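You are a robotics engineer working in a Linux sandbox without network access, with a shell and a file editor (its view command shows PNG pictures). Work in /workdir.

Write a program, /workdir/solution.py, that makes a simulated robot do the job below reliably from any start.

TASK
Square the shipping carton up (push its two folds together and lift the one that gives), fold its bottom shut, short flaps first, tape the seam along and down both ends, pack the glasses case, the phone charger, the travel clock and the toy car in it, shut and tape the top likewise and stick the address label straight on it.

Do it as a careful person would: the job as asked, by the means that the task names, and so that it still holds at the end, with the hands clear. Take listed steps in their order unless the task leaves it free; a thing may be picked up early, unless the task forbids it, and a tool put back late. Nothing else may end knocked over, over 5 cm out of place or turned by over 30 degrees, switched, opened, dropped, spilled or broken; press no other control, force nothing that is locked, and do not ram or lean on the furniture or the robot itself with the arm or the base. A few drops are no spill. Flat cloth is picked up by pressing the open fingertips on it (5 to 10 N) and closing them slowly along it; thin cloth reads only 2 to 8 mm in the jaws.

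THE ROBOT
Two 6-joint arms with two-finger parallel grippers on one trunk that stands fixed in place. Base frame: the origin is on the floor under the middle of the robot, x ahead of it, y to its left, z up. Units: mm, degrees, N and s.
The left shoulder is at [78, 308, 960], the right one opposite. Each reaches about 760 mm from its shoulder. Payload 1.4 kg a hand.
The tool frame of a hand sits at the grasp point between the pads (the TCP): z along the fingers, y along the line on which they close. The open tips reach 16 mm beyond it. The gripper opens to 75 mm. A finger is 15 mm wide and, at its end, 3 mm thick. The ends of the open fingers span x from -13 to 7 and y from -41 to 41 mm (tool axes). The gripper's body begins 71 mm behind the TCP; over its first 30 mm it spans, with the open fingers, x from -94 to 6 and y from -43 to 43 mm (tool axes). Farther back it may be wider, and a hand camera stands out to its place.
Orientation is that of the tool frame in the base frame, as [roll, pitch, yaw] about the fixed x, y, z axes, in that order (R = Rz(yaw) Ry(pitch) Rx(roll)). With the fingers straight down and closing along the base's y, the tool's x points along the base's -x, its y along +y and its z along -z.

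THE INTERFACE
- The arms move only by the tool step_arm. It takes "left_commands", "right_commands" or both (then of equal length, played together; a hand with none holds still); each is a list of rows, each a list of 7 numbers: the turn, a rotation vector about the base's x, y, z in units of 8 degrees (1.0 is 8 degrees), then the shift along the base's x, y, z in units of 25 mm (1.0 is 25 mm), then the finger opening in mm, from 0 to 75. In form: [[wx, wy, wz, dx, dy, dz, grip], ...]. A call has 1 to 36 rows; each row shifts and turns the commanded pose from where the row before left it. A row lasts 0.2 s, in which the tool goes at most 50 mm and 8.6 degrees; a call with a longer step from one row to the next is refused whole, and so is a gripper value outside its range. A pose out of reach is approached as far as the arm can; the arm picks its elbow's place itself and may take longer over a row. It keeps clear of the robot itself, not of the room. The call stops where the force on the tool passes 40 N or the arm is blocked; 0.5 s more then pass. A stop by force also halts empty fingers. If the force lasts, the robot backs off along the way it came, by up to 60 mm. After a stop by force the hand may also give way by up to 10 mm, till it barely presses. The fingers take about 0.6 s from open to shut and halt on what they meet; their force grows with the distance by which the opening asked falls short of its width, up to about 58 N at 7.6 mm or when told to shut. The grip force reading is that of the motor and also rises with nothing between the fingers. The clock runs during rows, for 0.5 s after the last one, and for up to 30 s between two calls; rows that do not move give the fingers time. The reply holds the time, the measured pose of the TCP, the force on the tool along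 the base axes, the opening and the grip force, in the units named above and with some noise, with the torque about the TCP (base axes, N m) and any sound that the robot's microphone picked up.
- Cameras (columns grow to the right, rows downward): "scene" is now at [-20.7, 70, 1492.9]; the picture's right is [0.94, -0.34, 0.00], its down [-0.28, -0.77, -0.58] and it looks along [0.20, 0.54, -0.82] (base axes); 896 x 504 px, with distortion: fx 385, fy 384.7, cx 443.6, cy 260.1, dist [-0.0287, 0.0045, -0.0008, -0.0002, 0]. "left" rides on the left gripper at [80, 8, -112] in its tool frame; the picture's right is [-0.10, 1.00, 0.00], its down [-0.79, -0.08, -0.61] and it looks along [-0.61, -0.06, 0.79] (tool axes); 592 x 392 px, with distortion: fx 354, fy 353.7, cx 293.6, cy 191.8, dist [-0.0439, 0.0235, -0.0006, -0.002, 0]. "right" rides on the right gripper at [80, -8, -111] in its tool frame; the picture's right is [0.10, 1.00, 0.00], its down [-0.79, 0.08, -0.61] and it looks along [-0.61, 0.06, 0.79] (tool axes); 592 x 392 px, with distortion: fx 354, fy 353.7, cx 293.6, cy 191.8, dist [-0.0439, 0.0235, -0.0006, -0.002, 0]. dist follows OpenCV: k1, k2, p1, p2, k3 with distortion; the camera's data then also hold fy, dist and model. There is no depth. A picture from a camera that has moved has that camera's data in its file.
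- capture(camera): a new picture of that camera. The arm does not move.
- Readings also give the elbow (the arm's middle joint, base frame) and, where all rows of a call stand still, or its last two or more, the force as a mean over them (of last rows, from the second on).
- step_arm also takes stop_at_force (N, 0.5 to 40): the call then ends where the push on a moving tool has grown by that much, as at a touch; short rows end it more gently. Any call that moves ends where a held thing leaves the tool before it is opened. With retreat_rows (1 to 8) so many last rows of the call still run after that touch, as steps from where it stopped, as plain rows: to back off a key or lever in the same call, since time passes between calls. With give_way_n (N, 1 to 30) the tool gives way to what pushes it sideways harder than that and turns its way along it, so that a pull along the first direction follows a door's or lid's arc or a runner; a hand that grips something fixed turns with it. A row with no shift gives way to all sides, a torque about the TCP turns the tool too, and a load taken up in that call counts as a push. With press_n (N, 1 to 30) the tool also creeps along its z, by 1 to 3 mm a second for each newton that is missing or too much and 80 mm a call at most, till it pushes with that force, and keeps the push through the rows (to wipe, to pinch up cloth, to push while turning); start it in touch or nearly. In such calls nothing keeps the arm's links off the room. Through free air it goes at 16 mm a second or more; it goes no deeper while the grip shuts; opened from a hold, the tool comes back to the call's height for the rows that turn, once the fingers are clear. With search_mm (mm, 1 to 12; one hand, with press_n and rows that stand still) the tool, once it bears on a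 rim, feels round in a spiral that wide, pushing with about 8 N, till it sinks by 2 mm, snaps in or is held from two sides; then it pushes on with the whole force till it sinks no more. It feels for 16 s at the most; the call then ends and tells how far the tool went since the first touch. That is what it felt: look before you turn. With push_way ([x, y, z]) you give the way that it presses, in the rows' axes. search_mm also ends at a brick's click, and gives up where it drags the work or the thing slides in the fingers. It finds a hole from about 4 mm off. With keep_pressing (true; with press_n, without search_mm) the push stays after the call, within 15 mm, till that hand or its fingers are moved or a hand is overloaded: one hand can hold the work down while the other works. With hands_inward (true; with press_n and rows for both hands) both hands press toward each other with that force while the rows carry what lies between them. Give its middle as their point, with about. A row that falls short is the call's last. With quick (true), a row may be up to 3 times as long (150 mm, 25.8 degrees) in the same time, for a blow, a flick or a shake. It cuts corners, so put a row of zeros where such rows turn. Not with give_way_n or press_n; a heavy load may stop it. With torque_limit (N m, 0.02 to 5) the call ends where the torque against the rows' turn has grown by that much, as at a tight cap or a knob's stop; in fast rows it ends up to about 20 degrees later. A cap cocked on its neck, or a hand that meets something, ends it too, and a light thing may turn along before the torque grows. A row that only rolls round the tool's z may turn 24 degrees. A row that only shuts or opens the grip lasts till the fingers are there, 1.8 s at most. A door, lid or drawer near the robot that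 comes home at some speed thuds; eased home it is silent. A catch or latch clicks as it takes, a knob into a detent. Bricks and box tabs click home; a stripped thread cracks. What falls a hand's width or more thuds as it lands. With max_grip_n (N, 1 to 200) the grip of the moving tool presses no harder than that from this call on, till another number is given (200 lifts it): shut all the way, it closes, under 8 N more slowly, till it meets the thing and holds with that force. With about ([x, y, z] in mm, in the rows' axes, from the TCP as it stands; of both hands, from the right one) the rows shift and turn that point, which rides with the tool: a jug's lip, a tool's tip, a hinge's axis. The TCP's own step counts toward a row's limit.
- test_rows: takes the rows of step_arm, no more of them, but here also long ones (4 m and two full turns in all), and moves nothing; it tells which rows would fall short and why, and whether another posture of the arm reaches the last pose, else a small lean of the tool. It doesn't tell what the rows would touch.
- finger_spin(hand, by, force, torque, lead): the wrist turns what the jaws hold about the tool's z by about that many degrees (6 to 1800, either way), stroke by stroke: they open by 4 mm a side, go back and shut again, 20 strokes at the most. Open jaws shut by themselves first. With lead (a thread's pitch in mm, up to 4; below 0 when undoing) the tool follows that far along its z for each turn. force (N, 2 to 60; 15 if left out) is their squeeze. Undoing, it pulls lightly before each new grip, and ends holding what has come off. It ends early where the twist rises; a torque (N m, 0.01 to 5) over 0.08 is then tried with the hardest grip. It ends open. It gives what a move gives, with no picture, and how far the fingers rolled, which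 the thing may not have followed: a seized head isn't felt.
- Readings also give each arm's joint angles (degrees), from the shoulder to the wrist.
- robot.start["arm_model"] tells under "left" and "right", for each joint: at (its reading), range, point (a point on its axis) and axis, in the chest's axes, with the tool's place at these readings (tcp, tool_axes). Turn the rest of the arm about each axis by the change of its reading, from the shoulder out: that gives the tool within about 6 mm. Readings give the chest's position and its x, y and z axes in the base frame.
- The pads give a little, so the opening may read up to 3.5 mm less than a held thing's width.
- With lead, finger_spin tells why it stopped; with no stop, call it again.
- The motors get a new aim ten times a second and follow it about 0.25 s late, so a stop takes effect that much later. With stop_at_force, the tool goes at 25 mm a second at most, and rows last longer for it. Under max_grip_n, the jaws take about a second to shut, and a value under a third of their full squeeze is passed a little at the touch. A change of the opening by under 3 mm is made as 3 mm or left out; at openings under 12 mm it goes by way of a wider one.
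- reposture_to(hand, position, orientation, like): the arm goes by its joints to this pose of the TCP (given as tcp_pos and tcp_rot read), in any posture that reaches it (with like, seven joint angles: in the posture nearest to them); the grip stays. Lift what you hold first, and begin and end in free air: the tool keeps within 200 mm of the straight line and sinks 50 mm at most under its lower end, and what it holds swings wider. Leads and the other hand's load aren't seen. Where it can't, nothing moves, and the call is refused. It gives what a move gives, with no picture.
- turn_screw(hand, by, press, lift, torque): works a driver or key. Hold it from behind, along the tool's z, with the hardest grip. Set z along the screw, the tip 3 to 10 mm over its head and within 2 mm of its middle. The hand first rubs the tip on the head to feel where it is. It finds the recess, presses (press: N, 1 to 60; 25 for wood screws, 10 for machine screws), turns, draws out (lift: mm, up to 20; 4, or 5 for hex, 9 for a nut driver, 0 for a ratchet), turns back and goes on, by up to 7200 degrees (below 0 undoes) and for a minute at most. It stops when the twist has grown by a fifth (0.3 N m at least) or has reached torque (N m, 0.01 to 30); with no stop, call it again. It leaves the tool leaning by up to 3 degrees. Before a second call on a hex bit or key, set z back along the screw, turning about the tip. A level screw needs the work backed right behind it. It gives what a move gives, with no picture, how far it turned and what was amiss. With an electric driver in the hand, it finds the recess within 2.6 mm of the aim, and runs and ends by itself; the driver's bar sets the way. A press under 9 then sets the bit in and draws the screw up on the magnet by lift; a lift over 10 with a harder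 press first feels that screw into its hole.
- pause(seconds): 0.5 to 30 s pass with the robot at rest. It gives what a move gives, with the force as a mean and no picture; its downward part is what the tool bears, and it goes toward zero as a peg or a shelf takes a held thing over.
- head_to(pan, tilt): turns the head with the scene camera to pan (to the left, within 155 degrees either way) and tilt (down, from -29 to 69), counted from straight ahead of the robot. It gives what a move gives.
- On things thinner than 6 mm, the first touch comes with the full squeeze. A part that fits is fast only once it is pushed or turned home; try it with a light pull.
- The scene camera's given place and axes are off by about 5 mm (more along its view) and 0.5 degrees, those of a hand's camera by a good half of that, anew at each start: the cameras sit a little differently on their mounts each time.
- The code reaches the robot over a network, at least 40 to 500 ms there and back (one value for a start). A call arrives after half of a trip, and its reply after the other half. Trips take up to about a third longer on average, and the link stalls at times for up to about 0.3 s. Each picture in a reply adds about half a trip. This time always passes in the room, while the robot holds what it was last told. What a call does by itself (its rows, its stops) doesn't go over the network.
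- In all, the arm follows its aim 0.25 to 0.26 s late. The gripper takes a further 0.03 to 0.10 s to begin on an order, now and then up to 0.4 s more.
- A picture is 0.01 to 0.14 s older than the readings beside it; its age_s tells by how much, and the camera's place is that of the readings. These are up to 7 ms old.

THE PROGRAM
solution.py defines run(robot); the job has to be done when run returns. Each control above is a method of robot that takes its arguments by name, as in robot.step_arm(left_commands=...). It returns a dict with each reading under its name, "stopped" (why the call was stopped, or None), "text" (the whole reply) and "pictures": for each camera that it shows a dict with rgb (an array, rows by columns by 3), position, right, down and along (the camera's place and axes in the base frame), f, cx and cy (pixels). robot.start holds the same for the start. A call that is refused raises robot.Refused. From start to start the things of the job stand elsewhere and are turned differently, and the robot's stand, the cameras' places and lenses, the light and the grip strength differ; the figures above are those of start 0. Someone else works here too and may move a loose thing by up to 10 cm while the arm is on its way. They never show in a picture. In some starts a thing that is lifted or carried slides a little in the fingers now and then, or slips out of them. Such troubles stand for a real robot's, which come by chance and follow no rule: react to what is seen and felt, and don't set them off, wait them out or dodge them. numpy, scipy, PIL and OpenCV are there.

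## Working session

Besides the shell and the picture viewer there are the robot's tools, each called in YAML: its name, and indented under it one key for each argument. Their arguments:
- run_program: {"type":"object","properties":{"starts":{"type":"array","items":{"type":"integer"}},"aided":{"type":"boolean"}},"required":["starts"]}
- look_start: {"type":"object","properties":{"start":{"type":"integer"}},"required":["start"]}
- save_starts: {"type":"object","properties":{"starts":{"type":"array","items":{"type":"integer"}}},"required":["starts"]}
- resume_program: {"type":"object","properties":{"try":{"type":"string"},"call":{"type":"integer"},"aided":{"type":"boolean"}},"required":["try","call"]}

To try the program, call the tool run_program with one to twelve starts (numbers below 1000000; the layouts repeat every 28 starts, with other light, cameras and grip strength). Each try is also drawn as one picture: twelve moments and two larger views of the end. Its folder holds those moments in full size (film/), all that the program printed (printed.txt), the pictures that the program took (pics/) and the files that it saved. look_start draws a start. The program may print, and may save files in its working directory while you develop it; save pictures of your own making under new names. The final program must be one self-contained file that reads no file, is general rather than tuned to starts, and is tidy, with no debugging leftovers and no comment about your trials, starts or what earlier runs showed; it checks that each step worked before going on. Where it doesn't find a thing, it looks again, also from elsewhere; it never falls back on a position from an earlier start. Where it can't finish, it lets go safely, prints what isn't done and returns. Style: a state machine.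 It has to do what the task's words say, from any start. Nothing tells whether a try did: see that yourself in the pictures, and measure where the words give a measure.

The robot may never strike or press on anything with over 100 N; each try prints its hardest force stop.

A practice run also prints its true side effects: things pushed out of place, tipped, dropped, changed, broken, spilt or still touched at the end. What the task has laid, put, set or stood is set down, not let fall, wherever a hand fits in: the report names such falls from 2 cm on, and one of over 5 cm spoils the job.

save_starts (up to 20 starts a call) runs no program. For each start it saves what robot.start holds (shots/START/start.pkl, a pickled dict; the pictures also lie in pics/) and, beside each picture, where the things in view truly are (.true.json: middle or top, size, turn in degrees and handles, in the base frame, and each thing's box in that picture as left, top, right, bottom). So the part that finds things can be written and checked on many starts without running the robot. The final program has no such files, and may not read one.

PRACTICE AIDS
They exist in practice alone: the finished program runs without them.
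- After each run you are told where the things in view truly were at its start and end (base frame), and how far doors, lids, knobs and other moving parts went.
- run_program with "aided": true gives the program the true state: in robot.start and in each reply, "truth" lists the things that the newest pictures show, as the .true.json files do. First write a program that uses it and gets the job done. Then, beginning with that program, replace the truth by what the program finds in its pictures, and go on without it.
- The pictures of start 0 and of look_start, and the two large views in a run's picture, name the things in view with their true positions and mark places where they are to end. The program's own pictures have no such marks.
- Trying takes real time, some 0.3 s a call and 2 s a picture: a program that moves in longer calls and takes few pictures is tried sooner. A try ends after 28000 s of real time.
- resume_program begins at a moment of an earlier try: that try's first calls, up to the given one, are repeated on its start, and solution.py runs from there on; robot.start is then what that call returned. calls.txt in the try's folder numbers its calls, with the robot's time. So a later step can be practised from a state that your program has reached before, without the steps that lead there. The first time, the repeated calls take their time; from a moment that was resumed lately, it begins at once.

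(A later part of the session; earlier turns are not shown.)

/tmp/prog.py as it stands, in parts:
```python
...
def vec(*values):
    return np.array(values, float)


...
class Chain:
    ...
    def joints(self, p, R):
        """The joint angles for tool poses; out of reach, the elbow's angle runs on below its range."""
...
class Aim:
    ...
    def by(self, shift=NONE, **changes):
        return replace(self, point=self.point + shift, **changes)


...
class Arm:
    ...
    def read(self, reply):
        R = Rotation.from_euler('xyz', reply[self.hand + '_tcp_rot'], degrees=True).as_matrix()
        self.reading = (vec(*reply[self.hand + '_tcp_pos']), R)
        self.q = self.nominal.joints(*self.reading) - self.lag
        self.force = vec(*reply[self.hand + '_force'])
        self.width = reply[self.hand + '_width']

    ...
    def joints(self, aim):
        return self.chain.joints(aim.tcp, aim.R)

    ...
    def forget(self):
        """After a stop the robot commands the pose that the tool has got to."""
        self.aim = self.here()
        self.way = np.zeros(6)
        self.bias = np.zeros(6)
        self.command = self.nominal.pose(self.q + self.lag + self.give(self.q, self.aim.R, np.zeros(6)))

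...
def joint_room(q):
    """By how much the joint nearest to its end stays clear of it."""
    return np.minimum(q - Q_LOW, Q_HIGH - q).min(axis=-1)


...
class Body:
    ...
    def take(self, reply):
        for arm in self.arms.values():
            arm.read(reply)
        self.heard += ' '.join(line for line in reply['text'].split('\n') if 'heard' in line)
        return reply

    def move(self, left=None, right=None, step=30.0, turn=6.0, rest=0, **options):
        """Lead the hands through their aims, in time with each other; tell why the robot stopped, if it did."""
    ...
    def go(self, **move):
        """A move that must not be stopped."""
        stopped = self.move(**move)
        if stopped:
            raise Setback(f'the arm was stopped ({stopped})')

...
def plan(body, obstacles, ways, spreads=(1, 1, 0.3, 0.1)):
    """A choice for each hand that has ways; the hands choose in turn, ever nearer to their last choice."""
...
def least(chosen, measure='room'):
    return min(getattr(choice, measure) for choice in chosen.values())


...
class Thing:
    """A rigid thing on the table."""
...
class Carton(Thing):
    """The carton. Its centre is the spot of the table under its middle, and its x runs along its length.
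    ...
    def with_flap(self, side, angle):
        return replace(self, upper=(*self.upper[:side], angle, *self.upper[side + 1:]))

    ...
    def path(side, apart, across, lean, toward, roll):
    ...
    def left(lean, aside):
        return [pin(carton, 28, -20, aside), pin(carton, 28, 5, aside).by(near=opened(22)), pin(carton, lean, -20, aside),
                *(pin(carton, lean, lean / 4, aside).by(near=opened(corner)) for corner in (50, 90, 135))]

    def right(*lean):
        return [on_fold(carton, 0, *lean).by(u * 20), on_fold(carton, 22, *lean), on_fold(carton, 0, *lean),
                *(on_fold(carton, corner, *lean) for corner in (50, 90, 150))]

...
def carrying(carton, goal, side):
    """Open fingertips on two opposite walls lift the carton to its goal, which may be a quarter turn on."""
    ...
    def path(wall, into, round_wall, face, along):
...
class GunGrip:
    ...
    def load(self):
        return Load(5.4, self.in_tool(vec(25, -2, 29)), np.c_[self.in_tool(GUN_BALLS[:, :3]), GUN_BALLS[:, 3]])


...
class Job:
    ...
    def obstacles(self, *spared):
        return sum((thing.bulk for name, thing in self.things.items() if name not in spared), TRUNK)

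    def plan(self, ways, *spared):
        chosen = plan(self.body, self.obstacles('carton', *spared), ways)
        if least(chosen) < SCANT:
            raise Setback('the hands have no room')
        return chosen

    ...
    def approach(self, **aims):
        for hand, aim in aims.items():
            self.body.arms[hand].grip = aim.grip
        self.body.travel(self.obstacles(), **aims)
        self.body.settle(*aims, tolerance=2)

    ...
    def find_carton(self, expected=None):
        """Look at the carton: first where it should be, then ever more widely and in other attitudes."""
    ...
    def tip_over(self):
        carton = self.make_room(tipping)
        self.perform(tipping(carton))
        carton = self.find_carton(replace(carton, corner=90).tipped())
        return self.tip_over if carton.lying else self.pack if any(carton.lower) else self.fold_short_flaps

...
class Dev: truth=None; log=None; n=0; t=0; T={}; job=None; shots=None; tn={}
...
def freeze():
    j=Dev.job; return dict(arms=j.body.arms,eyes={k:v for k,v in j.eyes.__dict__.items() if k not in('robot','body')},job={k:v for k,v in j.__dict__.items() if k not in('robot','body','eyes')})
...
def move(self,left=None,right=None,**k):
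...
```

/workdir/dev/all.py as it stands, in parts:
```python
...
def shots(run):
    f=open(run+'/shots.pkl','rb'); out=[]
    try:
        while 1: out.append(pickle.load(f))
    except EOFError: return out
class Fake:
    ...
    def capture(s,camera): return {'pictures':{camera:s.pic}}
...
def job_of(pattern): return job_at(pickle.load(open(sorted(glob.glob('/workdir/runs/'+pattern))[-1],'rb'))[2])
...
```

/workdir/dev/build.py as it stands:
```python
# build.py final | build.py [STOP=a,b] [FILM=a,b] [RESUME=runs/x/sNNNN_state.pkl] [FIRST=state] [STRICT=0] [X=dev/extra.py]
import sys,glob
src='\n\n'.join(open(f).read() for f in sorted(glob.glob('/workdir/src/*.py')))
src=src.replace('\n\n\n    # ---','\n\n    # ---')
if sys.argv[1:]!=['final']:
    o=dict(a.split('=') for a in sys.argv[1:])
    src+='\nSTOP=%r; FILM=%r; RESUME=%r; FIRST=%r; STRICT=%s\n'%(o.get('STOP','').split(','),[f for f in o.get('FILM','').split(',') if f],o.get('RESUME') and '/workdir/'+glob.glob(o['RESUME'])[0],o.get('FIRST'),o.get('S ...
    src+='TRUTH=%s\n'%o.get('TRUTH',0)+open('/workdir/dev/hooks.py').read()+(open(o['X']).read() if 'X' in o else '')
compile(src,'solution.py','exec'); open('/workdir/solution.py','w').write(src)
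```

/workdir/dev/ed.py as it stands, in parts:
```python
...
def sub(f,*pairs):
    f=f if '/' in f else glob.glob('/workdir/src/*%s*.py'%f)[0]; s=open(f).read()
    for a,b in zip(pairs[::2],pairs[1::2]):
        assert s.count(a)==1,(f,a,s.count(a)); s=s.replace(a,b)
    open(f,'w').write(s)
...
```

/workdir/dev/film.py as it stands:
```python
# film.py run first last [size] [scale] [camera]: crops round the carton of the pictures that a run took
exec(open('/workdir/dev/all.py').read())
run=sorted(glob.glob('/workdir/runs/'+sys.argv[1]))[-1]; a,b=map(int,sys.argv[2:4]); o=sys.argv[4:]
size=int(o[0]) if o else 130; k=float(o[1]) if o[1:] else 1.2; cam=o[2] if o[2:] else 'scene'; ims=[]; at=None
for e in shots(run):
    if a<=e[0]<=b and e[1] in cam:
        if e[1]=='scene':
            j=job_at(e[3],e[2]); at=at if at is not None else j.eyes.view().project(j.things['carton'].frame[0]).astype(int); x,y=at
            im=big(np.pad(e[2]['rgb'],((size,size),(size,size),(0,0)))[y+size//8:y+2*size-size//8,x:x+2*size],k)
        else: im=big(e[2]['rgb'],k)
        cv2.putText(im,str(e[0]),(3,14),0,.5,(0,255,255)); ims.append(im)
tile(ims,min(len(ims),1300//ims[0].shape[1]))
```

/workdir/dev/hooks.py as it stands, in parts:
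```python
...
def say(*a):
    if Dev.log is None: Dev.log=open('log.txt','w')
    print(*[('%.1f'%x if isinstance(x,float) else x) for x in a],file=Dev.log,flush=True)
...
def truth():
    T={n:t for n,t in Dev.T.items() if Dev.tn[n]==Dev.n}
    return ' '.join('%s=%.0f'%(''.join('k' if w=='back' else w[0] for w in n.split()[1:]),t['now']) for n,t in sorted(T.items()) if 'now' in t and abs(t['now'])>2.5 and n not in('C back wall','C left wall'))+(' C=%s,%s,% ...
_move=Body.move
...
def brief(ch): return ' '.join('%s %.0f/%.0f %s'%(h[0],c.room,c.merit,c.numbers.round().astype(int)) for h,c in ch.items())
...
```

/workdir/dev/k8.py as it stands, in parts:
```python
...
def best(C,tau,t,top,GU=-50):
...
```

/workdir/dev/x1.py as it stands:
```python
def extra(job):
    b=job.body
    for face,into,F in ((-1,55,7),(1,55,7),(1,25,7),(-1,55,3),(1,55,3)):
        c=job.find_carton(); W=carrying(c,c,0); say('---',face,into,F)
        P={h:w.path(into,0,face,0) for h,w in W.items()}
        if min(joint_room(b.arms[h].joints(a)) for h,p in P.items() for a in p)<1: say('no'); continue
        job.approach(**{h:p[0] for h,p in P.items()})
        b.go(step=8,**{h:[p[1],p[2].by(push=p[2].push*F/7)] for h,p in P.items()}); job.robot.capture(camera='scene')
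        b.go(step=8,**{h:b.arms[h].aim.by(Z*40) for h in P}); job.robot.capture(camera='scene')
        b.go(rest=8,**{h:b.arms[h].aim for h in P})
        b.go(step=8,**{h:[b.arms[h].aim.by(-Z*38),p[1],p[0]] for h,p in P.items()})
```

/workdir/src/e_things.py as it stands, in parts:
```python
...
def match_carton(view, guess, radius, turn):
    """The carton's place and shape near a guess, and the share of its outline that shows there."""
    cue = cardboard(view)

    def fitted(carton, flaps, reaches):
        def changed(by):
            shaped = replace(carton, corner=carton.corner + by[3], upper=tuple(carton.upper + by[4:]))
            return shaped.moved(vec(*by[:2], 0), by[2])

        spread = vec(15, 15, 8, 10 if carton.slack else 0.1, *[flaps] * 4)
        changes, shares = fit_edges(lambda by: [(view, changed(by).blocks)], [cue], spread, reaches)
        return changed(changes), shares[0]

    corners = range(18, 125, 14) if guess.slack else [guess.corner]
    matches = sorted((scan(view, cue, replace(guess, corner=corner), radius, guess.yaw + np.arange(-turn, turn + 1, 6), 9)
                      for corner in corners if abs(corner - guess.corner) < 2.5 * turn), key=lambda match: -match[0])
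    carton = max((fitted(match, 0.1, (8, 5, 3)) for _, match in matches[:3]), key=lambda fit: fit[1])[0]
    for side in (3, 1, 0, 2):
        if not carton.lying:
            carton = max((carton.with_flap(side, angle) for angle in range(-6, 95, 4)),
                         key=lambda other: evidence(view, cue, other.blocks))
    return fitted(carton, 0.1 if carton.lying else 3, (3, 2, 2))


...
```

resume_program:
  try: "053_start2"
  call: 117
  aided: true

```text
start 2: the program ran to its end; ended at 168 s after 10 calls; force stops 0; side effects: none; picture: runs/056_start2/film.png
truly, at the start (base frame, mm): shipping carton middle [483.0, 195.0, 742.0], turned -57.0 degrees; glasses case middle [618.0, -253.0, 762.0], turned -74.0 degrees; phone charger middle [511.0, -200.0, 758.0], turned -80.0 degrees; travel clock middle [526.0, -274.0, 772.0], turned -71.0 degrees; toy car middle [546.0, -350.0, 763.0], turned -73.0 degrees; address label middle [767.0, -206.0, 815.0], turned -73.0 degrees; shipping carton left bottom flap middle [393.0, 179.0, 748.0], turned to 0.0 degrees (shut 90.0, open 0.0); shipping carton front bottom flap middle [408.0, 148.0, 742.0], turned to 0.0 degrees (shut 90.0, open 0.0); lost property tray middle [573.0, -264.0, 747.0], turned -76.0 degrees; shipping carton right bottom flap middle [511.0, -6.0, 744.0], turned to -0.0 degrees (shut 90.0, open 0.0); shipping carton back bottom flap middle [489.0, 21.0, 751.0], turned to 0.0 degrees (shut 90.0, open 0.0); shipping carton left wall middle [464.0, 225.0, 748.0], turned to 2.0 degrees (shut 90.0, open 0.0); shipping carton back wall middle [564.0, 69.0, 751.0], turned to 178.0 degrees (shut 90.0, open 0.0); shipping carton left top flap middle [536.0, 271.0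, 748.0], turned to 0.0 degrees (shut 90.0, open 0.0); shipping carton front top flap middle [558.0, 243.0, 742.0], turned to 0.0 degrees (shut 90.0, open 0.0); shipping carton back top flap middle [639.0, 117.0, 751.0], turned to 0.0 degrees (shut 90.0, open 0.0)
truly, at the end (base frame, mm): shipping carton middle [492.0, 209.0, 742.0], turned -56.0 degrees; glasses case middle [618.0, -253.0, 762.0], turned -74.0 degrees; phone charger middle [511.0, -200.0, 758.0], turned -80.0 degrees; travel clock middle [526.0, -274.0, 772.0], turned -71.0 degrees; toy car middle [546.0, -350.0, 763.0], turned -73.0 degrees; address label middle [767.0, -206.0, 815.0], turned -73.0 degrees
truly, parts that move: shipping carton left bottom flap turns from 90 (shut) to 0 (open) degrees: 0 at the start, 0 to 0 on the way, 0 at the end; shipping carton front bottom flap turns from 90 (shut) to 0 (open) degrees: 0 at the start, 0 to 0 on the way, 0 at the end; shipping carton right bottom flap turns from 90 (shut) to 0 (open) degrees: -0 at the start, -0 to -0 on the way, -0 at the end; shipping carton back bottom flap turns from 90 (shut) to 0 (open) degrees: 0 at the start, 0 to 0 on the way, 0 at the end; shipping carton left wall turns from 90 (shut) to 0 (open) degrees: 2 at the start, 2 to 2 on the way, 2 at the end; shipping carton back wall turns from 90 (shut) to 0 (open) degrees: 178 at the start, 178 to 178 on the way, 178 at the end; shipping carton left top flap turns from 90 (shut) to 0 (open) degrees: 0 at the start, 0 to 0 on the way, 0 at the end; shipping carton front top flap turns from 90 (shut) to 0 (open) degrees: 0 at the start, 0 to 0 on the way, 0 at the end
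```

```bash
cd /workdir && dev/L
```

```text
== stop tip_over 117 0
  seen 119 (486 192 -57.8) L c85 [0 0 0 0] -> (499 199 -56.4) L c84 [0 0 0 0] 0.90 err [ 2. -3. -0.] -0.4 
--- -1 55 7
no
  seen 121 (499 199 -56.4) L c84 [0 0 0 0] -> (499 199 -56.4) L c84 [0 0 0 0] 0.91 err [ 2. -3. -0.] -0.4 
--- 1 55 7
no
  seen 123 (499 199 -56.4) L c84 [0 0 0 0] -> (499 199 -56.4) L c84 [0 0 0 0] 0.91 err [ 2. -3. -0.] -0.4 
--- 1 25 7
no
  seen 125 (499 199 -56.4) L c84 [0 0 0 0] -> (499 199 -56.4) L c84 [ 0  0 -1  0] 0.93 err [ 2. -3. -0.] -0.4 
--- -1 55 3
no
  seen 127 (499 199 -56.4) L c84 [ 0  0 -1  0] -> (498 199 -56.4) L c83 [ 0  0 -1  0] 0.93 err [ 2. -3. -0.] -0.4 
--- 1 55 3
no
```

```bash
cd /workdir && cat dev/e33.py; cat > /tmp/t.py <<'E'
exec(open('/workdir/dev/all.py').read())
j=job_of('053_start27/s0117*'); c=replace(j.things['carton'],centre=vec(499,6,740),yaw=-87.6); W=carrying(c,c,0); b=j.body
for face in (-1,1):
  for into in (15,25,40,55,70): print(face,into,[round(min(joint_room(b.arms[h].joints(a)) for a in w.path(into,0,face,0))) for h,w in W.items()])
E
python3 /tmp/t.py
```

```text
import sys; sys.path.insert(0,'/workdir/dev')
from gunlib import *
def run(robot):
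    b=D(robot,'023_start27')
    b.move(right=[b.right.aim.by(-Y*60,push=NONE),b.right.aim.by(-Y*250+Z*20,push=NONE)])
    L=b.left.aim.by(Z*8,push=NONE)
    b.move(left=L); b.left.forget(); b.move(left=[Aim(vec(300,6,770),side(X,22,Y),TIP),Aim(vec(280,6,800),side(X,5,Y),TIP),Aim(vec(280,30,940),side(X,10,Y),TIP,grip=40)],tag='out')
    T=b.carton(); C=vec(*T['C']['centre'][:2],740); u=rot(Z,T['C']['yaw'])@X; v=cross(Z,u)
    def A(pitch,dv,dz,**k): return Aim(C+v*dv+Z*dz,rot(u,-pitch)@axes(rot(Z,-25)@v,-u),**k)
    b.move(left=swing('left',b.left.q,A(15,-120,260)),tag='swung')
    b.reach(left=[A(15,-155,230),A(15,-155,168)],tag='before'); b.cap('left')
    b.reach(left=A(15,-107,155),tag='in'); b.move(left=A(15,-107,155,grip=0),rest=2,tag='pinch'); b.carton()
    for a in ((30,-100,195),(45,-90,230),(75,-70,295),(80,-20,280),(80,10,255),(80,40,234)):
        b.move(left=A(*a),step=10,turn=4,tag=str(a)); b.carton()
    b.move(left=b.left.aim.by(grip=40),rest=2); b.move(left=[A(65,25,280),A(60,-80,300)]); b.carton()
-1 15 [31, 26]
-1 25 [38, 31]
-1 40 [39, 37]
-1 55 [33, 30]
-1 70 [18, 15]
1 15 [16, 16]
1 25 [19, 19]
1 40 [22, 23]
1 55 [25, 27]
1 70 [18, 16]
```

```bash
cd /workdir && python3 dev/build.py RESUME=runs/053_start27/s0117* STOP=tip_over X=dev/x1.py
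```

```text
(no output)
```

resume_program:
  try: "053_start27"
  call: 117
  aided: true

```text
start 27: the program ran to its end; ended at 318 s after 65 calls; force stops 0; side effects: lp gun is still touched; picture: runs/057_start27/film.png
truly, at the start (base frame, mm): shipping carton middle [448.0, 25.0, 742.0], turned -88.0 degrees; glasses case middle [306.0, -433.0, 762.0], turned 170.0 degrees; shipping carton inside top [404.0, 24.0, 818.0], turned -88.0 degrees; phone charger middle [401.0, -361.0, 758.0], turned 164.0 degrees; travel clock middle [328.0, -342.0, 772.0], turned 173.0 degrees; toy car middle [252.0, -325.0, 763.0], turned 171.0 degrees; address label middle [514.0, -417.0, 815.0], turned -96.0 degrees; lost property tray middle [316.0, -388.0, 747.0], turned 168.0 degrees; shipping carton left bottom flap middle [362.0, 58.0, 748.0], turned to 0.0 degrees (shut 90.0, open 0.0); shipping carton front bottom flap middle [359.0, 22.0, 742.0], turned to 0.0 degrees (shut 90.0, open 0.0); shipping carton back bottom flap middle [364.0, -127.0, 751.0], turned to 0.0 degrees (shut 90.0, open 0.0); shipping carton right bottom flap middle [369.0, -162.0, 744.0], turned to -0.0 degrees (shut 90.0, open 0.0); shipping carton left wall middle [447.0, 60.0, 748.0], turned to 2.0 degrees (shut 90.0, open 0.0); shipping carton right wall middle [453.0, -160.0, 744.0], turned to 2.0 degrees (shut 90.0, open 0.0); label feeder middle [540.0, -420.0, 777.0], turned -96.0 degrees; shipping carton back wall middle [452.0, -125.0, 751.0], turned to 178.0 degrees (shut 90.0, open 0.0)
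truly, at the end (base frame, mm): shipping carton middle [484.0, 42.0, 742.0], turned -86.0 degrees; glasses case middle [306.0, -433.0, 762.0], turned 170.0 degrees; shipping carton inside top [440.0, 38.0, 818.0], turned -86.0 degrees; phone charger middle [401.0, -361.0, 758.0], turned 164.0 degrees; travel clock middle [328.0, -342.0, 772.0], turned 173.0 degrees; toy car middle [252.0, -325.0, 763.0], turned 171.0 degrees; address label middle [514.0, -417.0, 815.0], turned -96.0 degrees; shipping carton left wall middle [478.0, 132.0, 816.0], turned to 73.7 degrees (shut 90.0, open 0.0); shipping carton right wall middle [494.0, -91.0, 815.0], turned to 73.7 degrees (shut 90.0, open 0.0); shipping carton left top flap middle [563.0, 138.0, 816.0], turned to 0.5 degrees (shut 90.0, open 0.0); shipping carton right bottom flap middle [409.0, -97.0, 815.0], turned to -0.0 degrees (shut 90.0, open 0.0); shipping carton left bottom flap middle [393.0, 126.0, 816.0], turned to -0.3 degrees (shut 90.0, open 0.0); shipping carton right top flap middle [579.0, -84.0, 815.0], turned to 1.3 degrees (shut 90.0, open 0.0); red tape gun middle [586.0, 234.0, 770.0], turned -42.0 degrees; shipping carton back wall middle [487.0, 0.0, 889.0], turned to 106.3 degrees (shut 90.0, open 0.0); shipping carton back bottom flap middle [399.0, -7.0, 889.0], turned to 0.1 degrees (shut 90.0, open 0.0)
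truly, parts that move: shipping carton left bottom flap turns from 90 (shut) to 0 (open) degrees: 0 at the start, -0.3 to 0 on the way, -0.3 at the end; shipping carton front bottom flap turns from 90 (shut) to 0 (open) degrees: 0 at the start, -0.1 to 0.5 on the way, 0.5 at the end; shipping carton back bottom flap turns from 90 (shut) to 0 (open) degrees: 0 at the start, 0 to 0.1 on the way, 0.1 at the end; shipping carton right bottom flap turns from 90 (shut) to 0 (open) degrees: -0 at the start, -0 to -0 on the way, -0 at the end; shipping carton left wall turns from 90 (shut) to 0 (open) degrees: 2 at the start, 2 to 135 on the way, 73.7 at the end; shipping carton right wall turns from 90 (shut) to 0 (open) degrees: 2 at the start, 2 to 135 on the way, 73.7 at the end; shipping carton back wall turns from 90 (shut) to 0 (open) degrees: 178 at the start, 45 to 178 on the way, 106.3 at the end; shipping carton left top flap turns from 90 (shut) to 0 (open) degrees: 0 at the start, 0 to 0.5 on the way, 0.5 at the end
```

```bash
cd /workdir && dev/L
```

```text
== stop tip_over 117 0
  seen 119 (492 4 -88.9) L c85 [0 0 0 0] -> (501 6 -87.5) L c86 [0 0 0 0] 0.89 err [-4. -2. -0.] 0.5 
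--- -1 55 7
  124 extra l e[-0. -3.  1.] F[-2.  6.  0.] w75 r e[0. 2. 2.] F[ 2. -6. -0.] w75 rw=85 C=[506.  14. 742.],-87.0,0
  126 extra l e[  1. -14.   6.] F[-1.  4. -0.] w75 r e[-2.  7.  1.] F[-1. -4. -1.] w75 rw=65 C=[506.  27. 765.],-87.0,12
  128 extra l e[  1. -14.   6.] F[ 1.  4. -0.] w75 r e[-0.  8.  3.] F[ 1. -4. -0.] w75 rw=64 C=[506.  27. 766.],-87.0,13
  129 extra l e[ 0. -0. -1.] F[-1. -1. -0.] w75 r e[ 1. -1.  4.] F[-3.  1.  0.] w75 rw=76 C=[506.  27. 742.],-87.0,0
  seen 131 (501 6 -87.5) L c86 [0 0 0 0] -> (502 9 -87.1) L c76 [0 0 0 0] 0.90 err [-5. -0. -0.] -0.1 
--- 1 55 7
  137 extra l e[ 6. -9. 10.] F[-0.  4.  7.] w75 r e[-7. 13. -2.] F[ 2. -1. -1.] w75 rw=62 C=[501.  30. 766.],-87.0,13
  139 extra l e[-12. -16. -15.] F[ 0.  0. -0.] w75 r e[-8. 16. -2.] F[-0. -1. -1.] w75 rw=50 C=[488.  39. 776.],-86.0,18
  141 extra l e[-12. -16. -15.] F[-1.  1. -0.] w75 r e[-8. 16. -2.] F[ 0. -2. -1.] w75 rw=50 C=[488.  39. 776.],-86.0,18
  142 extra l e[  0. -11.   5.] F[-2. -2.  7.] w75 r e[-1.  1. -1.] F[-2.  1.  0.] w75 rw=66 C=[488.  41. 742.],-87.0,0
  seen 144 (502 9 -87.1) L c76 [0 0 0 0] -> (486 9 -87.0) L c67 [0 0 0 0] 0.93 err [-4. -3. -0.] 0.0 
--- 1 25 7
  151 extra l e[  1. -15.   8.] F[-1.  4. -0.] w75 r e[-3. 15.  4.] F[-2. -4. -0.] w75 rw=50 C=[488.  41. 766.],-87.0,13
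  153 extra l e[ -1. -22.   8.] F[-0.  1. -1.] w75 r e[-6. 22.  2.] F[ 1. -1. -2.] w75 rw=46 C=[489.  45. 787.],-91.0,20
  155 extra l e[ -1. -22.   8.] F[-0.  2. -1.] w75 r e[-6. 22.  2.] F[ 0. -1. -2.] w75 rw=46 C=[489.  45. 788.],-91.0,20
  156 extra l e[-1. -4.  0.] F[ 2. -1. -1.] w75 r e[-5.  0. -4.] F[-3.  0. -1.] w75 rw=65 C=[485.  44. 742.],-87.0,0
  seen 159 (486 9 -87.0) L c67 [0 0 0 0] -> (483 12 -86.9) L c67 [0 0 0 0] 0.93 err [-4. -3. -0.] 0.1 
--- -1 55 3
  164 extra l e[2. 1. 2.] F[3. 5. 1.] w75 r e[2. 3. 5.] F[ 2. -4. -0.] w75 rw=76 C=[486.  37. 742.],-87.0,0
  166 extra l e[ 3. -2.  1.] F[-0.  2. -0.] w75 r e[-1.  3.  1.] F[-1. -3. -1.] w75 rw=76 C=[486.  37. 747.],-87.0,3
  168 extra l e[ 3. -2.  1.] F[ 1.  2. -1.] w75 r e[-1.  3.  1.] F[ 0. -3. -2.] w75 rw=76 C=[486.  37. 747.],-87.0,3
  169 extra l e[ 1.  1. -1.] F[-2.  0.  0.] w75 r e[1. 2. 5.] F[-3.  0.  1.] w75 rw=76 C=[486.  36. 742.],-87.0,0
  seen 171 (483 12 -86.9) L c67 [0 0 0 0] -> (483 18 -86.5) L c77 [0 0 0 0] 0.88 err [-4. -1. -0.] 0.5 
--- 1 55 3
  177 extra l e[3. 3. 4.] F[0. 5. 8.] w75 r e[-2.  4. -1.] F[-1. -2. -1.] w75 rw=76 C=[486.  43. 742.],-86.0,0
  179 extra l e[-11.  -1. -15.] F[-0.  2. -0.] w75 r e[-1.  5. -1.] F[-1. -1. -2.] w75 rw=70 C=[485.  44. 755.],-86.0,7
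  181 extra l e[-11.  -1. -15.] F[-0.  2. -0.] w75 r e[-1.  5. -1.] F[ 0. -1. -1.] w75 rw=70 C=[485.  44. 755.],-86.0,7
  182 extra l e[-1. -7.  6.] F[-1. -2.  5.] w75 r e[1. 3. 2.] F[-2.  0.  1.] w75 rw=74 C=[485.  42. 742.],-86.0,0
```

```bash
cd /workdir
tail -2 runs/048_start27/calls.txt | cut -c1-200; cat > dev/x1.py <<'E'
def extra(job):
    b=job.body; b.take(job.robot.head_to(pan=pickle.load(open('/workdir/shots/27/start.pkl','rb'))['head pan, tilt'][0],tilt=52))
    for a in b.arms.values(): a.forget()
    b.move(stop_at_force=0.5,left=b.left.aim.by(Z*10),right=b.right.aim.by(Z*10))
    job.things['carton']=Carton('carton',vec(472,27,740),-72,False,90,(90,90,90,90)); job.things['gun']=Thing('gun',vec(686,290,740),-13)
    job.find_carton(); globals()['SQUEEZE']=13
    pickle.dump((Dev.n,'tip_over',freeze()),open('s%04d_tip.pkl'%Dev.n,'wb'))
    job.tip_over()
    if job.things['carton'].lying: job.tip_over()
E
cat > /tmp/e.py <<'E'
import sys; sys.path.insert(0,'dev')
from ed import *
sub('things','''        if not carton.lying:
            carton = max((carton.with_flap(side, angle) for angle in range(-6, 95, 4)),''','''        if 10 < guess.upper[side] < 88:
            carton = max((carton.with_flap(side, angle) for angle in range(-6, 90, 4)),''')
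E
python3 /tmp/e.py; python3 dev/build.py RESUME=runs/053_start27/s0117* STOP=tip_over X=dev/x1.py FILM=perform
```

```text
371 628.6 s step_arm
372 628.8 s capture
```

resume_program:
  try: "048_start27"
  call: 371
  aided: true

```text
start 27: the program ran to its end; ended at 755 s after 81 calls; force stops 0; side effects: none; picture: runs/058_start27/film.png
truly, at the start (base frame, mm): shipping carton middle [448.0, 25.0, 742.0], turned -88.0 degrees; glasses case middle [306.0, -433.0, 762.0], turned 170.0 degrees; shipping carton inside top [404.0, 24.0, 818.0], turned -88.0 degrees; phone charger middle [401.0, -361.0, 758.0], turned 164.0 degrees; travel clock middle [328.0, -342.0, 772.0], turned 173.0 degrees; toy car middle [252.0, -325.0, 763.0], turned 171.0 degrees; address label middle [514.0, -417.0, 815.0], turned -96.0 degrees; lost property tray middle [316.0, -388.0, 747.0], turned 168.0 degrees; shipping carton left bottom flap middle [362.0, 58.0, 748.0], turned to 0.0 degrees (shut 90.0, open 0.0); shipping carton front bottom flap middle [359.0, 22.0, 742.0], turned to 0.0 degrees (shut 90.0, open 0.0); shipping carton back bottom flap middle [364.0, -127.0, 751.0], turned to 0.0 degrees (shut 90.0, open 0.0); shipping carton right bottom flap middle [369.0, -162.0, 744.0], turned to -0.0 degrees (shut 90.0, open 0.0); shipping carton left wall middle [447.0, 60.0, 748.0], turned to 2.0 degrees (shut 90.0, open 0.0); shipping carton right wall middle [453.0, -160.0, 744.0], turned to 2.0 degrees (shut 90.0, open 0.0); label feeder middle [540.0, -420.0, 777.0], turned -96.0 degrees; shipping carton back wall middle [452.0, -125.0, 751.0], turned to 178.0 degrees (shut 90.0, open 0.0)
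truly, at the end (base frame, mm): shipping carton middle [436.0, 43.0, 866.0], turned -77.0 degrees; glasses case middle [306.0, -433.0, 762.0], turned 170.0 degrees; shipping carton inside top [511.0, 60.0, 911.0], turned -77.0 degrees; phone charger middle [401.0, -361.0, 758.0], turned 164.0 degrees; travel clock middle [328.0, -342.0, 772.0], turned 173.0 degrees; toy car middle [252.0, -325.0, 763.0], turned 171.0 degrees; address label middle [514.0, -417.0, 815.0], turned -96.0 degrees
truly, parts that move: shipping carton left bottom flap turns from 90 (shut) to 0 (open) degrees: 0 at the start, 0 to 91.7 on the way, 90 at the end; shipping carton front bottom flap turns from 90 (shut) to 0 (open) degrees: 0 at the start, 0 to 90.5 on the way, 90.3 at the end; shipping carton back bottom flap turns from 90 (shut) to 0 (open) degrees: 0 at the start, 0 to 90.4 on the way, 90.3 at the end; shipping carton right bottom flap turns from 90 (shut) to 0 (open) degrees: -0 at the start, -0 to 92.2 on the way, 90 at the end; shipping carton left wall turns from 90 (shut) to 0 (open) degrees: 2 at the start, 2 to 90.9 on the way, 90.8 at the end; shipping carton right wall turns from 90 (shut) to 0 (open) degrees: 2 at the start, 2 to 90.8 on the way, 90.8 at the end; shipping carton back wall turns from 90 (shut) to 0 (open) degrees: 178 at the start, 89.2 to 178 on the way, 89.2 at the end; shipping carton front top flap turns from 90 (shut) to 0 (open) degrees: 1.2 at the start, -7 to 1.3 on the way, -2.9 at the end
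```

```bash
cd /workdir && dev/L
```

```text
== stop tip_over 117 0
  >> 119 stopped in row 1 (left hand): the force on the tool changed by as much as was asked; the commanded pose now lies on the row's line, as far along as the tool got
  119 extra l e[0. 0. 0.] F[1. 0. 0.] w52 r e[0. 0. 0.] F[-0. -0. -0.] w75 fbf=90 lbf=91 rbf=91 rw=91 C=[400.   3. 866.],-72.0,90
  seen 121 (472 27 -72.0) S c90 [90 90 90 90] -> (467 26 -71.1) S c90 [90 91 90 90] 0.90 err [-5. -2.  1.] 0.9 
  plan l 25/25 [56  0  0  0] r 25/25 [59 19  0  0]
  125 perform l e[ 2. -1.  4.] F[-0.  1.  1.] w75 r e[-1.  0. -4.] F[ 5. -1. -2.] w75 kbf=90 fbf=90 lbf=91 rbf=91 rw=91 C=[400.   3. 866.],-72.0,90
  127 perform l e[ 2. -3.  5.] F[-5. 13. -0.] w75 r e[-3.  4. -2.] F[  4. -12.  -0.] w75 kbf=90 fbf=90 lbf=91 rbf=91 rw=91 C=[399.   3. 867.],-72.0,90
  129 perform l e[ 3. -3.  7.] F[-5. 11. -1.] w75 r e[-2.  4. -5.] F[  4. -12.  -1.] w75 kbf=90 fbf=90 lbf=91 rbf=91 rw=91 C=[399.   3. 867.],-72.0,90
  131 perform l e[ 6. -4.  9.] F[-2. 11. -0.] w75 r e[-3.  4. -5.] F[  6. -13.  -2.] w75 kbf=90 fbf=90 lbf=91 rbf=91 rw=91 C=[404.  12. 869.],-75.0,90
  133 perform l e[10. -4. 11.] F[ 1. 10. -1.] w75 r e[-4.  4. -1.] F[  4. -11.  -1.] w75 kbf=90 fbf=90 lbf=91 rbf=91 rw=91 C=[409.  23. 866.],-82.0,90
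  135 perform l e[11. -4. 10.] F[ 1.  9. -0.] w75 r e[-5.  4.  2.] F[  3. -10.  -0.] w75 kbf=90 fbf=90 lbf=90 rbf=90 rw=91 C=[409.  24. 866.],-85.0,90
  137 perform l e[ 8. -4. 10.] F[ 2. 11. -0.] w75 r e[-4.  4.  4.] F[  2. -10.  -1.] w75 kbf=90 fbf=90 lbf=90 rbf=90 rw=91 C=[408.  22. 866.],-87.0,90
  139 perform l e[ -1. -35.  29.] F[ 1. -0.  0.] w75 r e[-17.  19.   6.] F[0. 0. 1.] w75 kbf=90 fbf=90 lbf=90 rbf=90 rw=91 C=[413. -15. 866.],-78.0,90
  141 perform l e[ 5. -4. 10.] F[ 1. -1.  1.] w75 r e[-1.  2. -2.] F[-1.  1. -0.] w75 kbf=90 fbf=90 lbf=90 rbf=90 rw=91 C=[413. -17. 866.],-78.0,90
  143 perform l e[ 0. -1.  2.] F[-2. -2. -1.] w75 r e[-1.  1. -3.] F[-1.  1.  0.] w75 kbf=90 fbf=90 lbf=90 rbf=90 rw=91 C=[413. -17. 866.],-78.0,90
  seen 146 (368 17 -84.7) S c90 [90 91 90 90] -> (330 -19 -76.9) S c90 [90 91 90 90] 0.21 err [-161.  -20.    1.] 0.1 
  seen 146 (368 17 -84.7) S c90 [90 91 90 90] -> (486 -1 -75.8) S c90 [90 93 90 90] 0.86 err [-5. -3.  1.] 1.2 
  seen 146 (467 26 -71.1) S c90 [90 91 90 90] -> (486 -1 -75.8) S c90 [90 93 90 90] 0.86 err [-5. -3.  1.] 1.2 
  plan l 25/25 [56  0  0  0] r 25/25 [56  8  0  0]
  150 perform l e[-1. -0.  0.] F[-3.  0.  0.] w75 r e[ 2.  1. -1.] F[ 3. -1.  0.] w75 kbf=90 fbf=90 lbf=90 rbf=90 rw=91 C=[416. -17. 866.],-77.0,90
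  152 perform l e[ 2. -4.  4.] F[-5. 14.  1.] w75 r e[-0.  5.  1.] F[  1. -13.  -0.] w75 kbf=90 fbf=90 lbf=90 rbf=90 rw=91 C=[417. -18. 866.],-76.0,90
  154 perform l e[ 3. -4.  4.] F[-2. 13. -2.] w75 r e[ 1.  6. -1.] F[  2. -12.  -1.] w75 kbf=90 fbf=90 lbf=90 rbf=90 rw=91 C=[417. -18. 867.],-76.0,90
  156 perform l e[ 3. -6.  5.] F[-7. 11. -0.] w75 r e[2. 6. 0.] F[  7. -13.   0.] w75 kbf=90 fbf=90 lbf=90 rbf=90 rw=91 C=[414.  -4. 866.],-77.0,90
  158 perform l e[ 1. -6.  4.] F[-6. 11.  0.] w75 r e[2. 6. 1.] F[  6. -12.  -0.] w75 kbf=90 fbf=90 lbf=90 rbf=90 rw=91 C=[411.  12. 866.],-78.0,90
  160 perform l e[ 2. -6.  3.] F[-4. 11. -1.] w75 r e[3. 6. 3.] F[  7. -13.   0.] w75 kbf=90 fbf=90 lbf=90 rbf=90 rw=91 C=[408.  26. 866.],-79.0,90
  162 perform l e[ 1. -6.  2.] F[-4. 10. -1.] w75 r e[2. 7. 6.] F[  6. -12.  -0.] w75 kbf=90 fbf=90 lbf=90 rbf=90 rw=91 C=[405.  42. 866.],-80.0,90
  164 perform l e[ 2. -6.  4.] F[-0. 12.  1.] w75 r e[1. 6. 3.] F[ -2. -12.   0.] w75 kbf=90 fbf=90 lbf=90 rbf=90 rw=91 C=[405.  42. 866.],-80.0,90
  166 perform l e[-1. -3. -1.] F[ 0. -1. -1.] w75 r e[2. 3. 1.] F[-3. -0.  0.] w75 kbf=90 fbf=90 lbf=90 rbf=90 rw=91 C=[405.  43. 866.],-80.0,90
  168 perform l e[-1. -0. -1.] F[-4. -2.  0.] w75 r e[ 3.  2. -0.] F[-3.  1. -1.] w75 kbf=90 fbf=90 lbf=90 rbf=90 rw=91 C=[405.  43. 866.],-80.0,90
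  seen 171 (483 56 -79.3) S c90 [90 93 90 90] -> (476 56 -78.9) S c90 [90 95 90 90] 0.95 err [-5. -2.  1.] 1.1 
  plan l 25/24 [49 29  0  0] r 25/24 [69 -2  0  0]
  177 perform l e[-1.  1.  0.] F[1. 0. 0.] w75 r e[-2. -2. -5.] F[-2. -0.  1.] w75 kbf=90 fbf=90 lbf=90 rbf=90 rw=91 C=[405.  43. 866.],-80.0,90
  179 perform l e[ 1. -3.  3.] F[-0. 12. -1.] w75 r e[-3.  4. -4.] F[  6. -12.  -1.] w75 kbf=90 fbf=90 lbf=90 rbf=90 rw=91 C=[406.  43. 866.],-80.0,90
  181 perform l e[ 1. -2.  2.] F[-3. 10. -2.] w75 r e[-3.  4. -3.] F[  5. -11.  -2.] w75 kbf=90 fbf=90 lbf=90 rbf=90 rw=91 C=[406.  43. 866.],-80.0,90
  183 perform l e[ 1. -3.  9.] F[ 0. 12. -0.] w75 r e[-1.  6. -4.] F[  4. -10.  -1.] w75 kbf=90 fbf=90 lbf=90 rbf=90 rw=91 C=[405.  44. 866.],-80.0,90
  185 perform l e[ 1. -5. 27.] F[-0. 15.  5.] w75 r e[-3.  6. -3.] F[  2. -12.  -1.] w75 kbf=90 fbf=90 lbf=90 rbf=90 rw=91 C=[406.  44. 866.],-80.0,90
  187 perform l e[ 3. -8. 63.] F[-6. 19. 15.] w74 r e[-3.  2. 25.] F[  1. -12.   9.] w74 kbf=90 fbf=90 ftf=-7 lbf=90 rbf=90 rw=91 C=[417.  42. 866.],-80.0,90
  189 perform l e[ 1. -9. 43.] F[-2. 12.  8.] w74 r e[11.  1. 22.] F[  1. -12.   4.] w74 kbf=90 fbf=90 ftf=-5 lbf=90 rbf=90 rw=91 C=[437.  40. 866.],-77.0,90
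  191 perform l e[ 2. -9. 38.] F[-4. 12.  8.] w74 r e[14.  1. 25.] F[  0. -11.   8.] w75 kbf=90 fbf=90 ftf=-5 lbf=90 rbf=90 rw=91 C=[438.  40. 866.],-77.0,90
  193 perform l e[-2. -2.  8.] F[ 1.  0. -1.] w75 r e[8. 1. 7.] F[ 1.  1. -0.] w75 kbf=90 fbf=90 ftf=-3 lbf=90 rbf=90 rw=91 C=[436.  43. 866.],-77.0,90
  195 perform l e[-1. -0.  2.] F[ 1. -0. -1.] w75 r e[ 4. -0. -8.] F[-3.  0.  3.] w75 kbf=90 fbf=90 ftf=-3 lbf=90 rbf=90 rw=91 C=[436.  43. 866.],-77.0,90
  seen 198 (476 56 -78.9) L c90 [0 0 0 0] -> (498 55 -76.7) L c90 [0 0 0 0] 0.32 err [62. 12. 30.] 0.3 
  seen 198 (476 56 -78.9) L c90 [0 0 0 0] -> (550 72 -76.7) L c90 [0 0 0 0] 0.55 err [114.  29.  30.] 0.3 
  seen 198 (476 56 -78.9) S c90 [90 95 90 90] -> (504 60 -77.1) S c90 [90 93 90 90] 0.83 err [-7. -0.  1.] -0.1 
```

```bash
cd /workdir && python3 dev/film.py 058_start27 126 138 110 1.45; grep -v "^ *$" runs/033_start27/log.txt | cut -c1-150 | tail -22
```

```text
out 200.6 l [278.8  29.8 943.8] e [-1.2 -0.2  3.8] [ 0.1 -0.5  0.4] F [-0.3  0.8 -0.9] w 40.0 q [ 59.  19.  87.  68.  99. -31.]
   CARTON kbf=0.0 kw=90.5 fbf=-0.0 lbf=0.2 rbf=-0.0 rtf=-0.0 rw=89.5 [[477.0, 32.0, 742.0], -91.0, 0]
swung 206.1 l [ 354.9   33.  1005.2] e [-2.1 -1.1  5.2] [-0.7 -0.3 -0.1] F [ 0.9 -1.6  1.5] w 40.0 q [ 61.  -5. 147. -36. 123. -75.]
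before 207.8 l [319.6  36.2 908.7] e [-2.4  1.5  0.7] [-0.2 -0.2  0.4] F [1.9 0.  1.5] w 40.0 q [ 67.  17. 158. -67. 130. -72.]
in 211.2 l [371.6  31.1 896.9] e [ 1.6 -2.8  1.9] [-0.5 -0.4  0. ] F [-1.8  1.2  1. ] w 40.0 q [ 58.  25. 151. -71. 120. -76.]
  >> 213.8 left_mean force: [0.27, -0.39, 1.18] right_mean force: [-2.44, 1.04, -0.64]
pinch 213.8 l [374.   29.8 917.4] e [ 4.  -4.1 22.4] [-1.9 -3.4 -0.4] F [-0.1 -0.6  1.4] w 2.6 q [ 58.  23. 152. -74. 120. -78.]
   CARTON kbf=-11.6 ktf=0.0 kw=93.3 fbf=0.4 lbf=0.2 lw=86.7 rbf=-0.0 rw=86.7 [[476.0, 32.0, 745.0], -90.0, 1]
(30, -100, 195) 215.9 l [383.3  31.8 954.1] e [ 6.3 -1.9 19.1] [-0.9 -3.8 -0.1] F [-0.1  0.3 -0.4] w 2.6 q [ 54.   2. 142. -29. 113. -67.]
   CARTON kbf=-15.0 ktf=0.0 kw=92.3 fbf=0.4 lbf=0.2 lw=87.7 rbf=-0.0 rw=87.7 [[448.0, 36.0, 761.0], -89.0, 12]
(45, -90, 230) 217.9 l [396.6  32.1 989.1] e [ 9.6 -1.5 19.1] [-1.1 -4.5  0.2] F [-0.6  0.4 -0.5] w 2.6 q [ 48.  -1. 124.   4. 102. -60.]
   CARTON kbf=-17.1 ktf=0.0 kw=92.6 fbf=0.4 lbf=0.2 rbf=-0.0 rtf=-0.0 rw=87.4 [[418.0, 37.0, 786.0], -89.0, 24]
(75, -70, 295) 220.6 l [ 405.4   36.  1033.7] e [-1.6  2.8 -1.3] [0.3 0.7 0.6] F [-2.4  2.3 -3. ] w 2.6 q [ 38.  19.  73.  63.  79. -53.]
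   CARTON kbf=-5.4 ktf=0.0 kw=95.8 fbf=0.4 lbf=0.2 lw=84.2 rbf=-0.0 rw=84.2 [[284.0, 50.0, 884.0], -88.0, 72]
(80, -20, 280) 223.0 l [ 455.9   33.3 1019.3] e [-1.1  1.  -0.7] [0.  0.3 0.5] F [-4.4  1.6 -2.9] w 2.6 q [ 33.  35.  51.  72.  74. -57.]
   CARTON kbf=-5.4 ktf=0.0 kw=95.8 fbf=0.4 lbf=0.2 lw=84.2 rbf=-0.0 rw=84.2 [[323.0, 46.0, 881.0], -88.0, 77]
(80, 10, 255) 224.9 l [483.2  32.7 998.1] e [-3.8  0.9  3.1] [-0.3  0.4  0.7] F [-0.7 -0.3 -1.3] w 2.6 q [ 31.  41.  46.  72.  73. -58.]
   CARTON kbf=-2.4 ktf=0.0 kw=97.6 fbf=0.4 lbf=0.2 lw=82.4 rbf=-0.0 rw=82.4 [[346.0, 48.0, 868.0], -88.0, 80]
(80, 40, 234) 227.0 l [510.6  30.6 979.3] e [-6.4 -0.7  5.3] [-0.9  1.3  0.6] F [-4.1  1.3  0.1] w 2.6 q [ 29.  51.  33.  76.  71. -60.]
   CARTON kbf=4.0 ktf=0.0 kw=100.0 fbf=0.4 lbf=0.2 lw=80.0 rbf=-0.0 rw=80.0 [[364.0, 50.0, 868.0], -88.0, 88]
  >> 229.0 left_mean force: [-2.88, 1.11, -1.0] right_mean force: [-2.41, 0.9, -0.77]
   CARTON kbf=-1.3 kw=100.1 fbf=0.4 lbf=0.2 lw=79.9 rbf=-0.0 rw=79.9 [[363.0, 52.0, 866.0], -90.0, 90]
```

View /tmp/m.png

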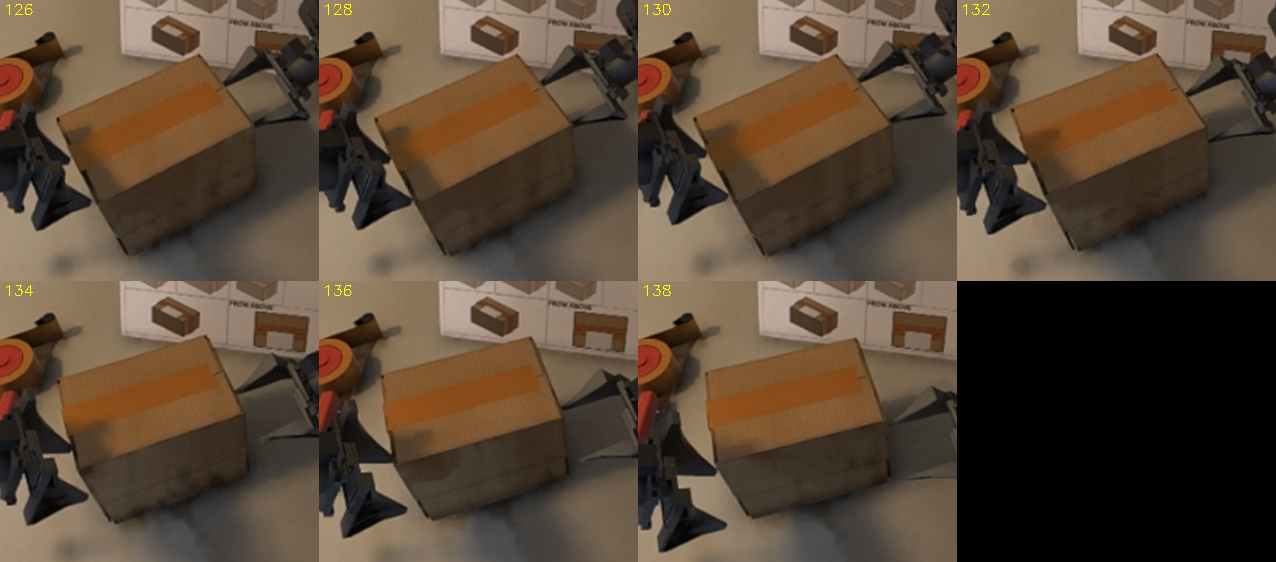

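```bash
cd /workdir && cat > dev/x1.py <<'E'
def variants(job,c):
    for grip,into,face in ((75,56,-1),(0,56,-1),(0,56,1),(75,76,1),(0,76,-1),(75,15,1)):
        W=carrying(c(),c(),0)
        for w in W.values(): w.low[0]=w.best[0]=w.high[0]=into; w.low[2]=w.best[2]=w.high[2]=face
        ch=plan(job.body,job.obstacles('carton'),W); say('---',grip,into,face,brief(ch))
        if least(ch)>3: yield {h:[a.by(Z*28,grip=grip) for a in k.aims] for h,k in ch.items()}
def extra(job):
    b=job.body
    for P in variants(job,lambda:job.things['carton']):
        job.approach(**{h:p[0] for h,p in P.items()})
        b.go(step=8,**{h:[p[1],p[2].by(push=p[2].push*12/7)] for h,p in P.items()}); job.robot.capture(camera='scene')
        b.go(step=8,**{h:b.arms[h].aim.by(Z*20) for h in P}); job.robot.capture(camera='scene')
        b.go(rest=8,**{h:b.arms[h].aim for h in P})
        b.go(step=8,**{h:[b.arms[h].aim.by(-Z*19),p[1],p[0]] for h,p in P.items()}); job.find_carton()
E
cat > /tmp/t.py <<'E'
exec(open('/workdir/dev/all.py').read()); exec(open('dev/x1.py').read())
j=job_of('058_start27/s0121*'); c=replace(j.things['carton'],centre=vec(476,56,740),yaw=-78.9); j.things['carton']=c; list(variants(j,lambda:c))
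e=[e for e in shots('runs/058_start27') if e[0]==171][0]; d=e[3]; d['job']['things']['carton']=c; pickle.dump((171,'tip_over',d),open('runs/058_start27/s0171_tip.pkl','wb'))
E
python3 /tmp/t.py; sed -n 422,428p runs/058_start27/calls.txt; head -3 runs/058_start27/calls.txt; sed -i "s/if 'now' in t and abs(t\['now'\])>2.5 and/if 'now' in t and abs(t['now'])>2.5 and abs(t['now']-90.5)>1.5 and/" dev/hooks.py;  python3 dev/build.py RESUME=runs/058_start27/s0171* STOP=tip_over X=dev/x1.py
```

```text
--- 75 56 -1 l 25/25 [56  0 -1  0] r 25/25 [56  0 -1  0]
--- 0 56 -1 l 25/25 [56  0 -1  0] r 25/25 [56  0 -1  0]
--- 0 56 1 l 25/25 [56  0  1  0] r 25/25 [56  0  1  0]
--- 75 76 1 l 25/25 [76  0  1  0] r 25/25 [76  8  1  0]
--- 0 76 -1 l 25/25 [76  0 -1  0] r 16/16 [76  3 -1  0]
--- 75 15 1 l 25/25 [15  0  1  0] r 25/25 [15  0  1  0]
422 713.9 s step_arm
423 714.2 s capture
424 718.5 s step_arm
425 718.7 s capture
426 724.9 s step_arm
427 725.9 s step_arm
428 726.9 s step_arm
1 3.9 s step_arm
2 5.6 s step_arm
3 6.6 s step_arm
```

resume_program:
  try: "058_start27"
  call: 425
  aided: true

```text
start 27: the program ran to its end; ended at 858 s after 68 calls; force stops 0; side effects: none; picture: runs/059_start27/film.png
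truly, at the start (base frame, mm): shipping carton middle [448.0, 25.0, 742.0], turned -88.0 degrees; glasses case middle [306.0, -433.0, 762.0], turned 170.0 degrees; shipping carton inside top [404.0, 24.0, 818.0], turned -88.0 degrees; phone charger middle [401.0, -361.0, 758.0], turned 164.0 degrees; travel clock middle [328.0, -342.0, 772.0], turned 173.0 degrees; toy car middle [252.0, -325.0, 763.0], turned 171.0 degrees; address label middle [514.0, -417.0, 815.0], turned -96.0 degrees; lost property tray middle [316.0, -388.0, 747.0], turned 168.0 degrees; shipping carton left bottom flap middle [362.0, 58.0, 748.0], turned to 0.0 degrees (shut 90.0, open 0.0); shipping carton front bottom flap middle [359.0, 22.0, 742.0], turned to 0.0 degrees (shut 90.0, open 0.0); shipping carton back bottom flap middle [364.0, -127.0, 751.0], turned to 0.0 degrees (shut 90.0, open 0.0); shipping carton right bottom flap middle [369.0, -162.0, 744.0], turned to -0.0 degrees (shut 90.0, open 0.0); shipping carton left wall middle [447.0, 60.0, 748.0], turned to 2.0 degrees (shut 90.0, open 0.0); shipping carton right wall middle [453.0, -160.0, 744.0], turned to 2.0 degrees (shut 90.0, open 0.0); label feeder middle [540.0, -420.0, 777.0], turned -96.0 degrees; shipping carton back wall middle [452.0, -125.0, 751.0], turned to 178.0 degrees (shut 90.0, open 0.0)
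truly, at the end (base frame, mm): shipping carton middle [394.0, 89.0, 866.0], turned -80.0 degrees; glasses case middle [306.0, -433.0, 762.0], turned 170.0 degrees; shipping carton inside top [470.0, 102.0, 911.0], turned -80.0 degrees; phone charger middle [401.0, -361.0, 758.0], turned 164.0 degrees; travel clock middle [328.0, -342.0, 772.0], turned 173.0 degrees; toy car middle [252.0, -325.0, 763.0], turned 171.0 degrees; address label middle [514.0, -417.0, 815.0], turned -96.0 degrees; shipping carton left bottom flap middle [458.0, 176.0, 913.0], turned to 89.9 degrees (shut 90.0, open 0.0)
truly, parts that move: shipping carton left bottom flap turns from 90 (shut) to 0 (open) degrees: 0 at the start, 0 to 91.1 on the way, 89.9 at the end; shipping carton front bottom flap turns from 90 (shut) to 0 (open) degrees: 0 at the start, 0 to 90.4 on the way, 90.2 at the end; shipping carton back bottom flap turns from 90 (shut) to 0 (open) degrees: 0 at the start, 0 to 90.4 on the way, 90.2 at the end; shipping carton right bottom flap turns from 90 (shut) to 0 (open) degrees: -0 at the start, -0 to 91.3 on the way, 89.9 at the end; shipping carton left wall turns from 90 (shut) to 0 (open) degrees: 2 at the start, 2 to 90.8 on the way, 90.8 at the end; shipping carton right wall turns from 90 (shut) to 0 (open) degrees: 2 at the start, 2 to 90.8 on the way, 90.8 at the end; shipping carton back wall turns from 90 (shut) to 0 (open) degrees: 178 at the start, 89.2 to 178 on the way, 89.2 at the end; shipping carton left top flap turns from 90 (shut) to 0 (open) degrees: 0 at the start, 0 to 0 on the way, 0 at the end
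```

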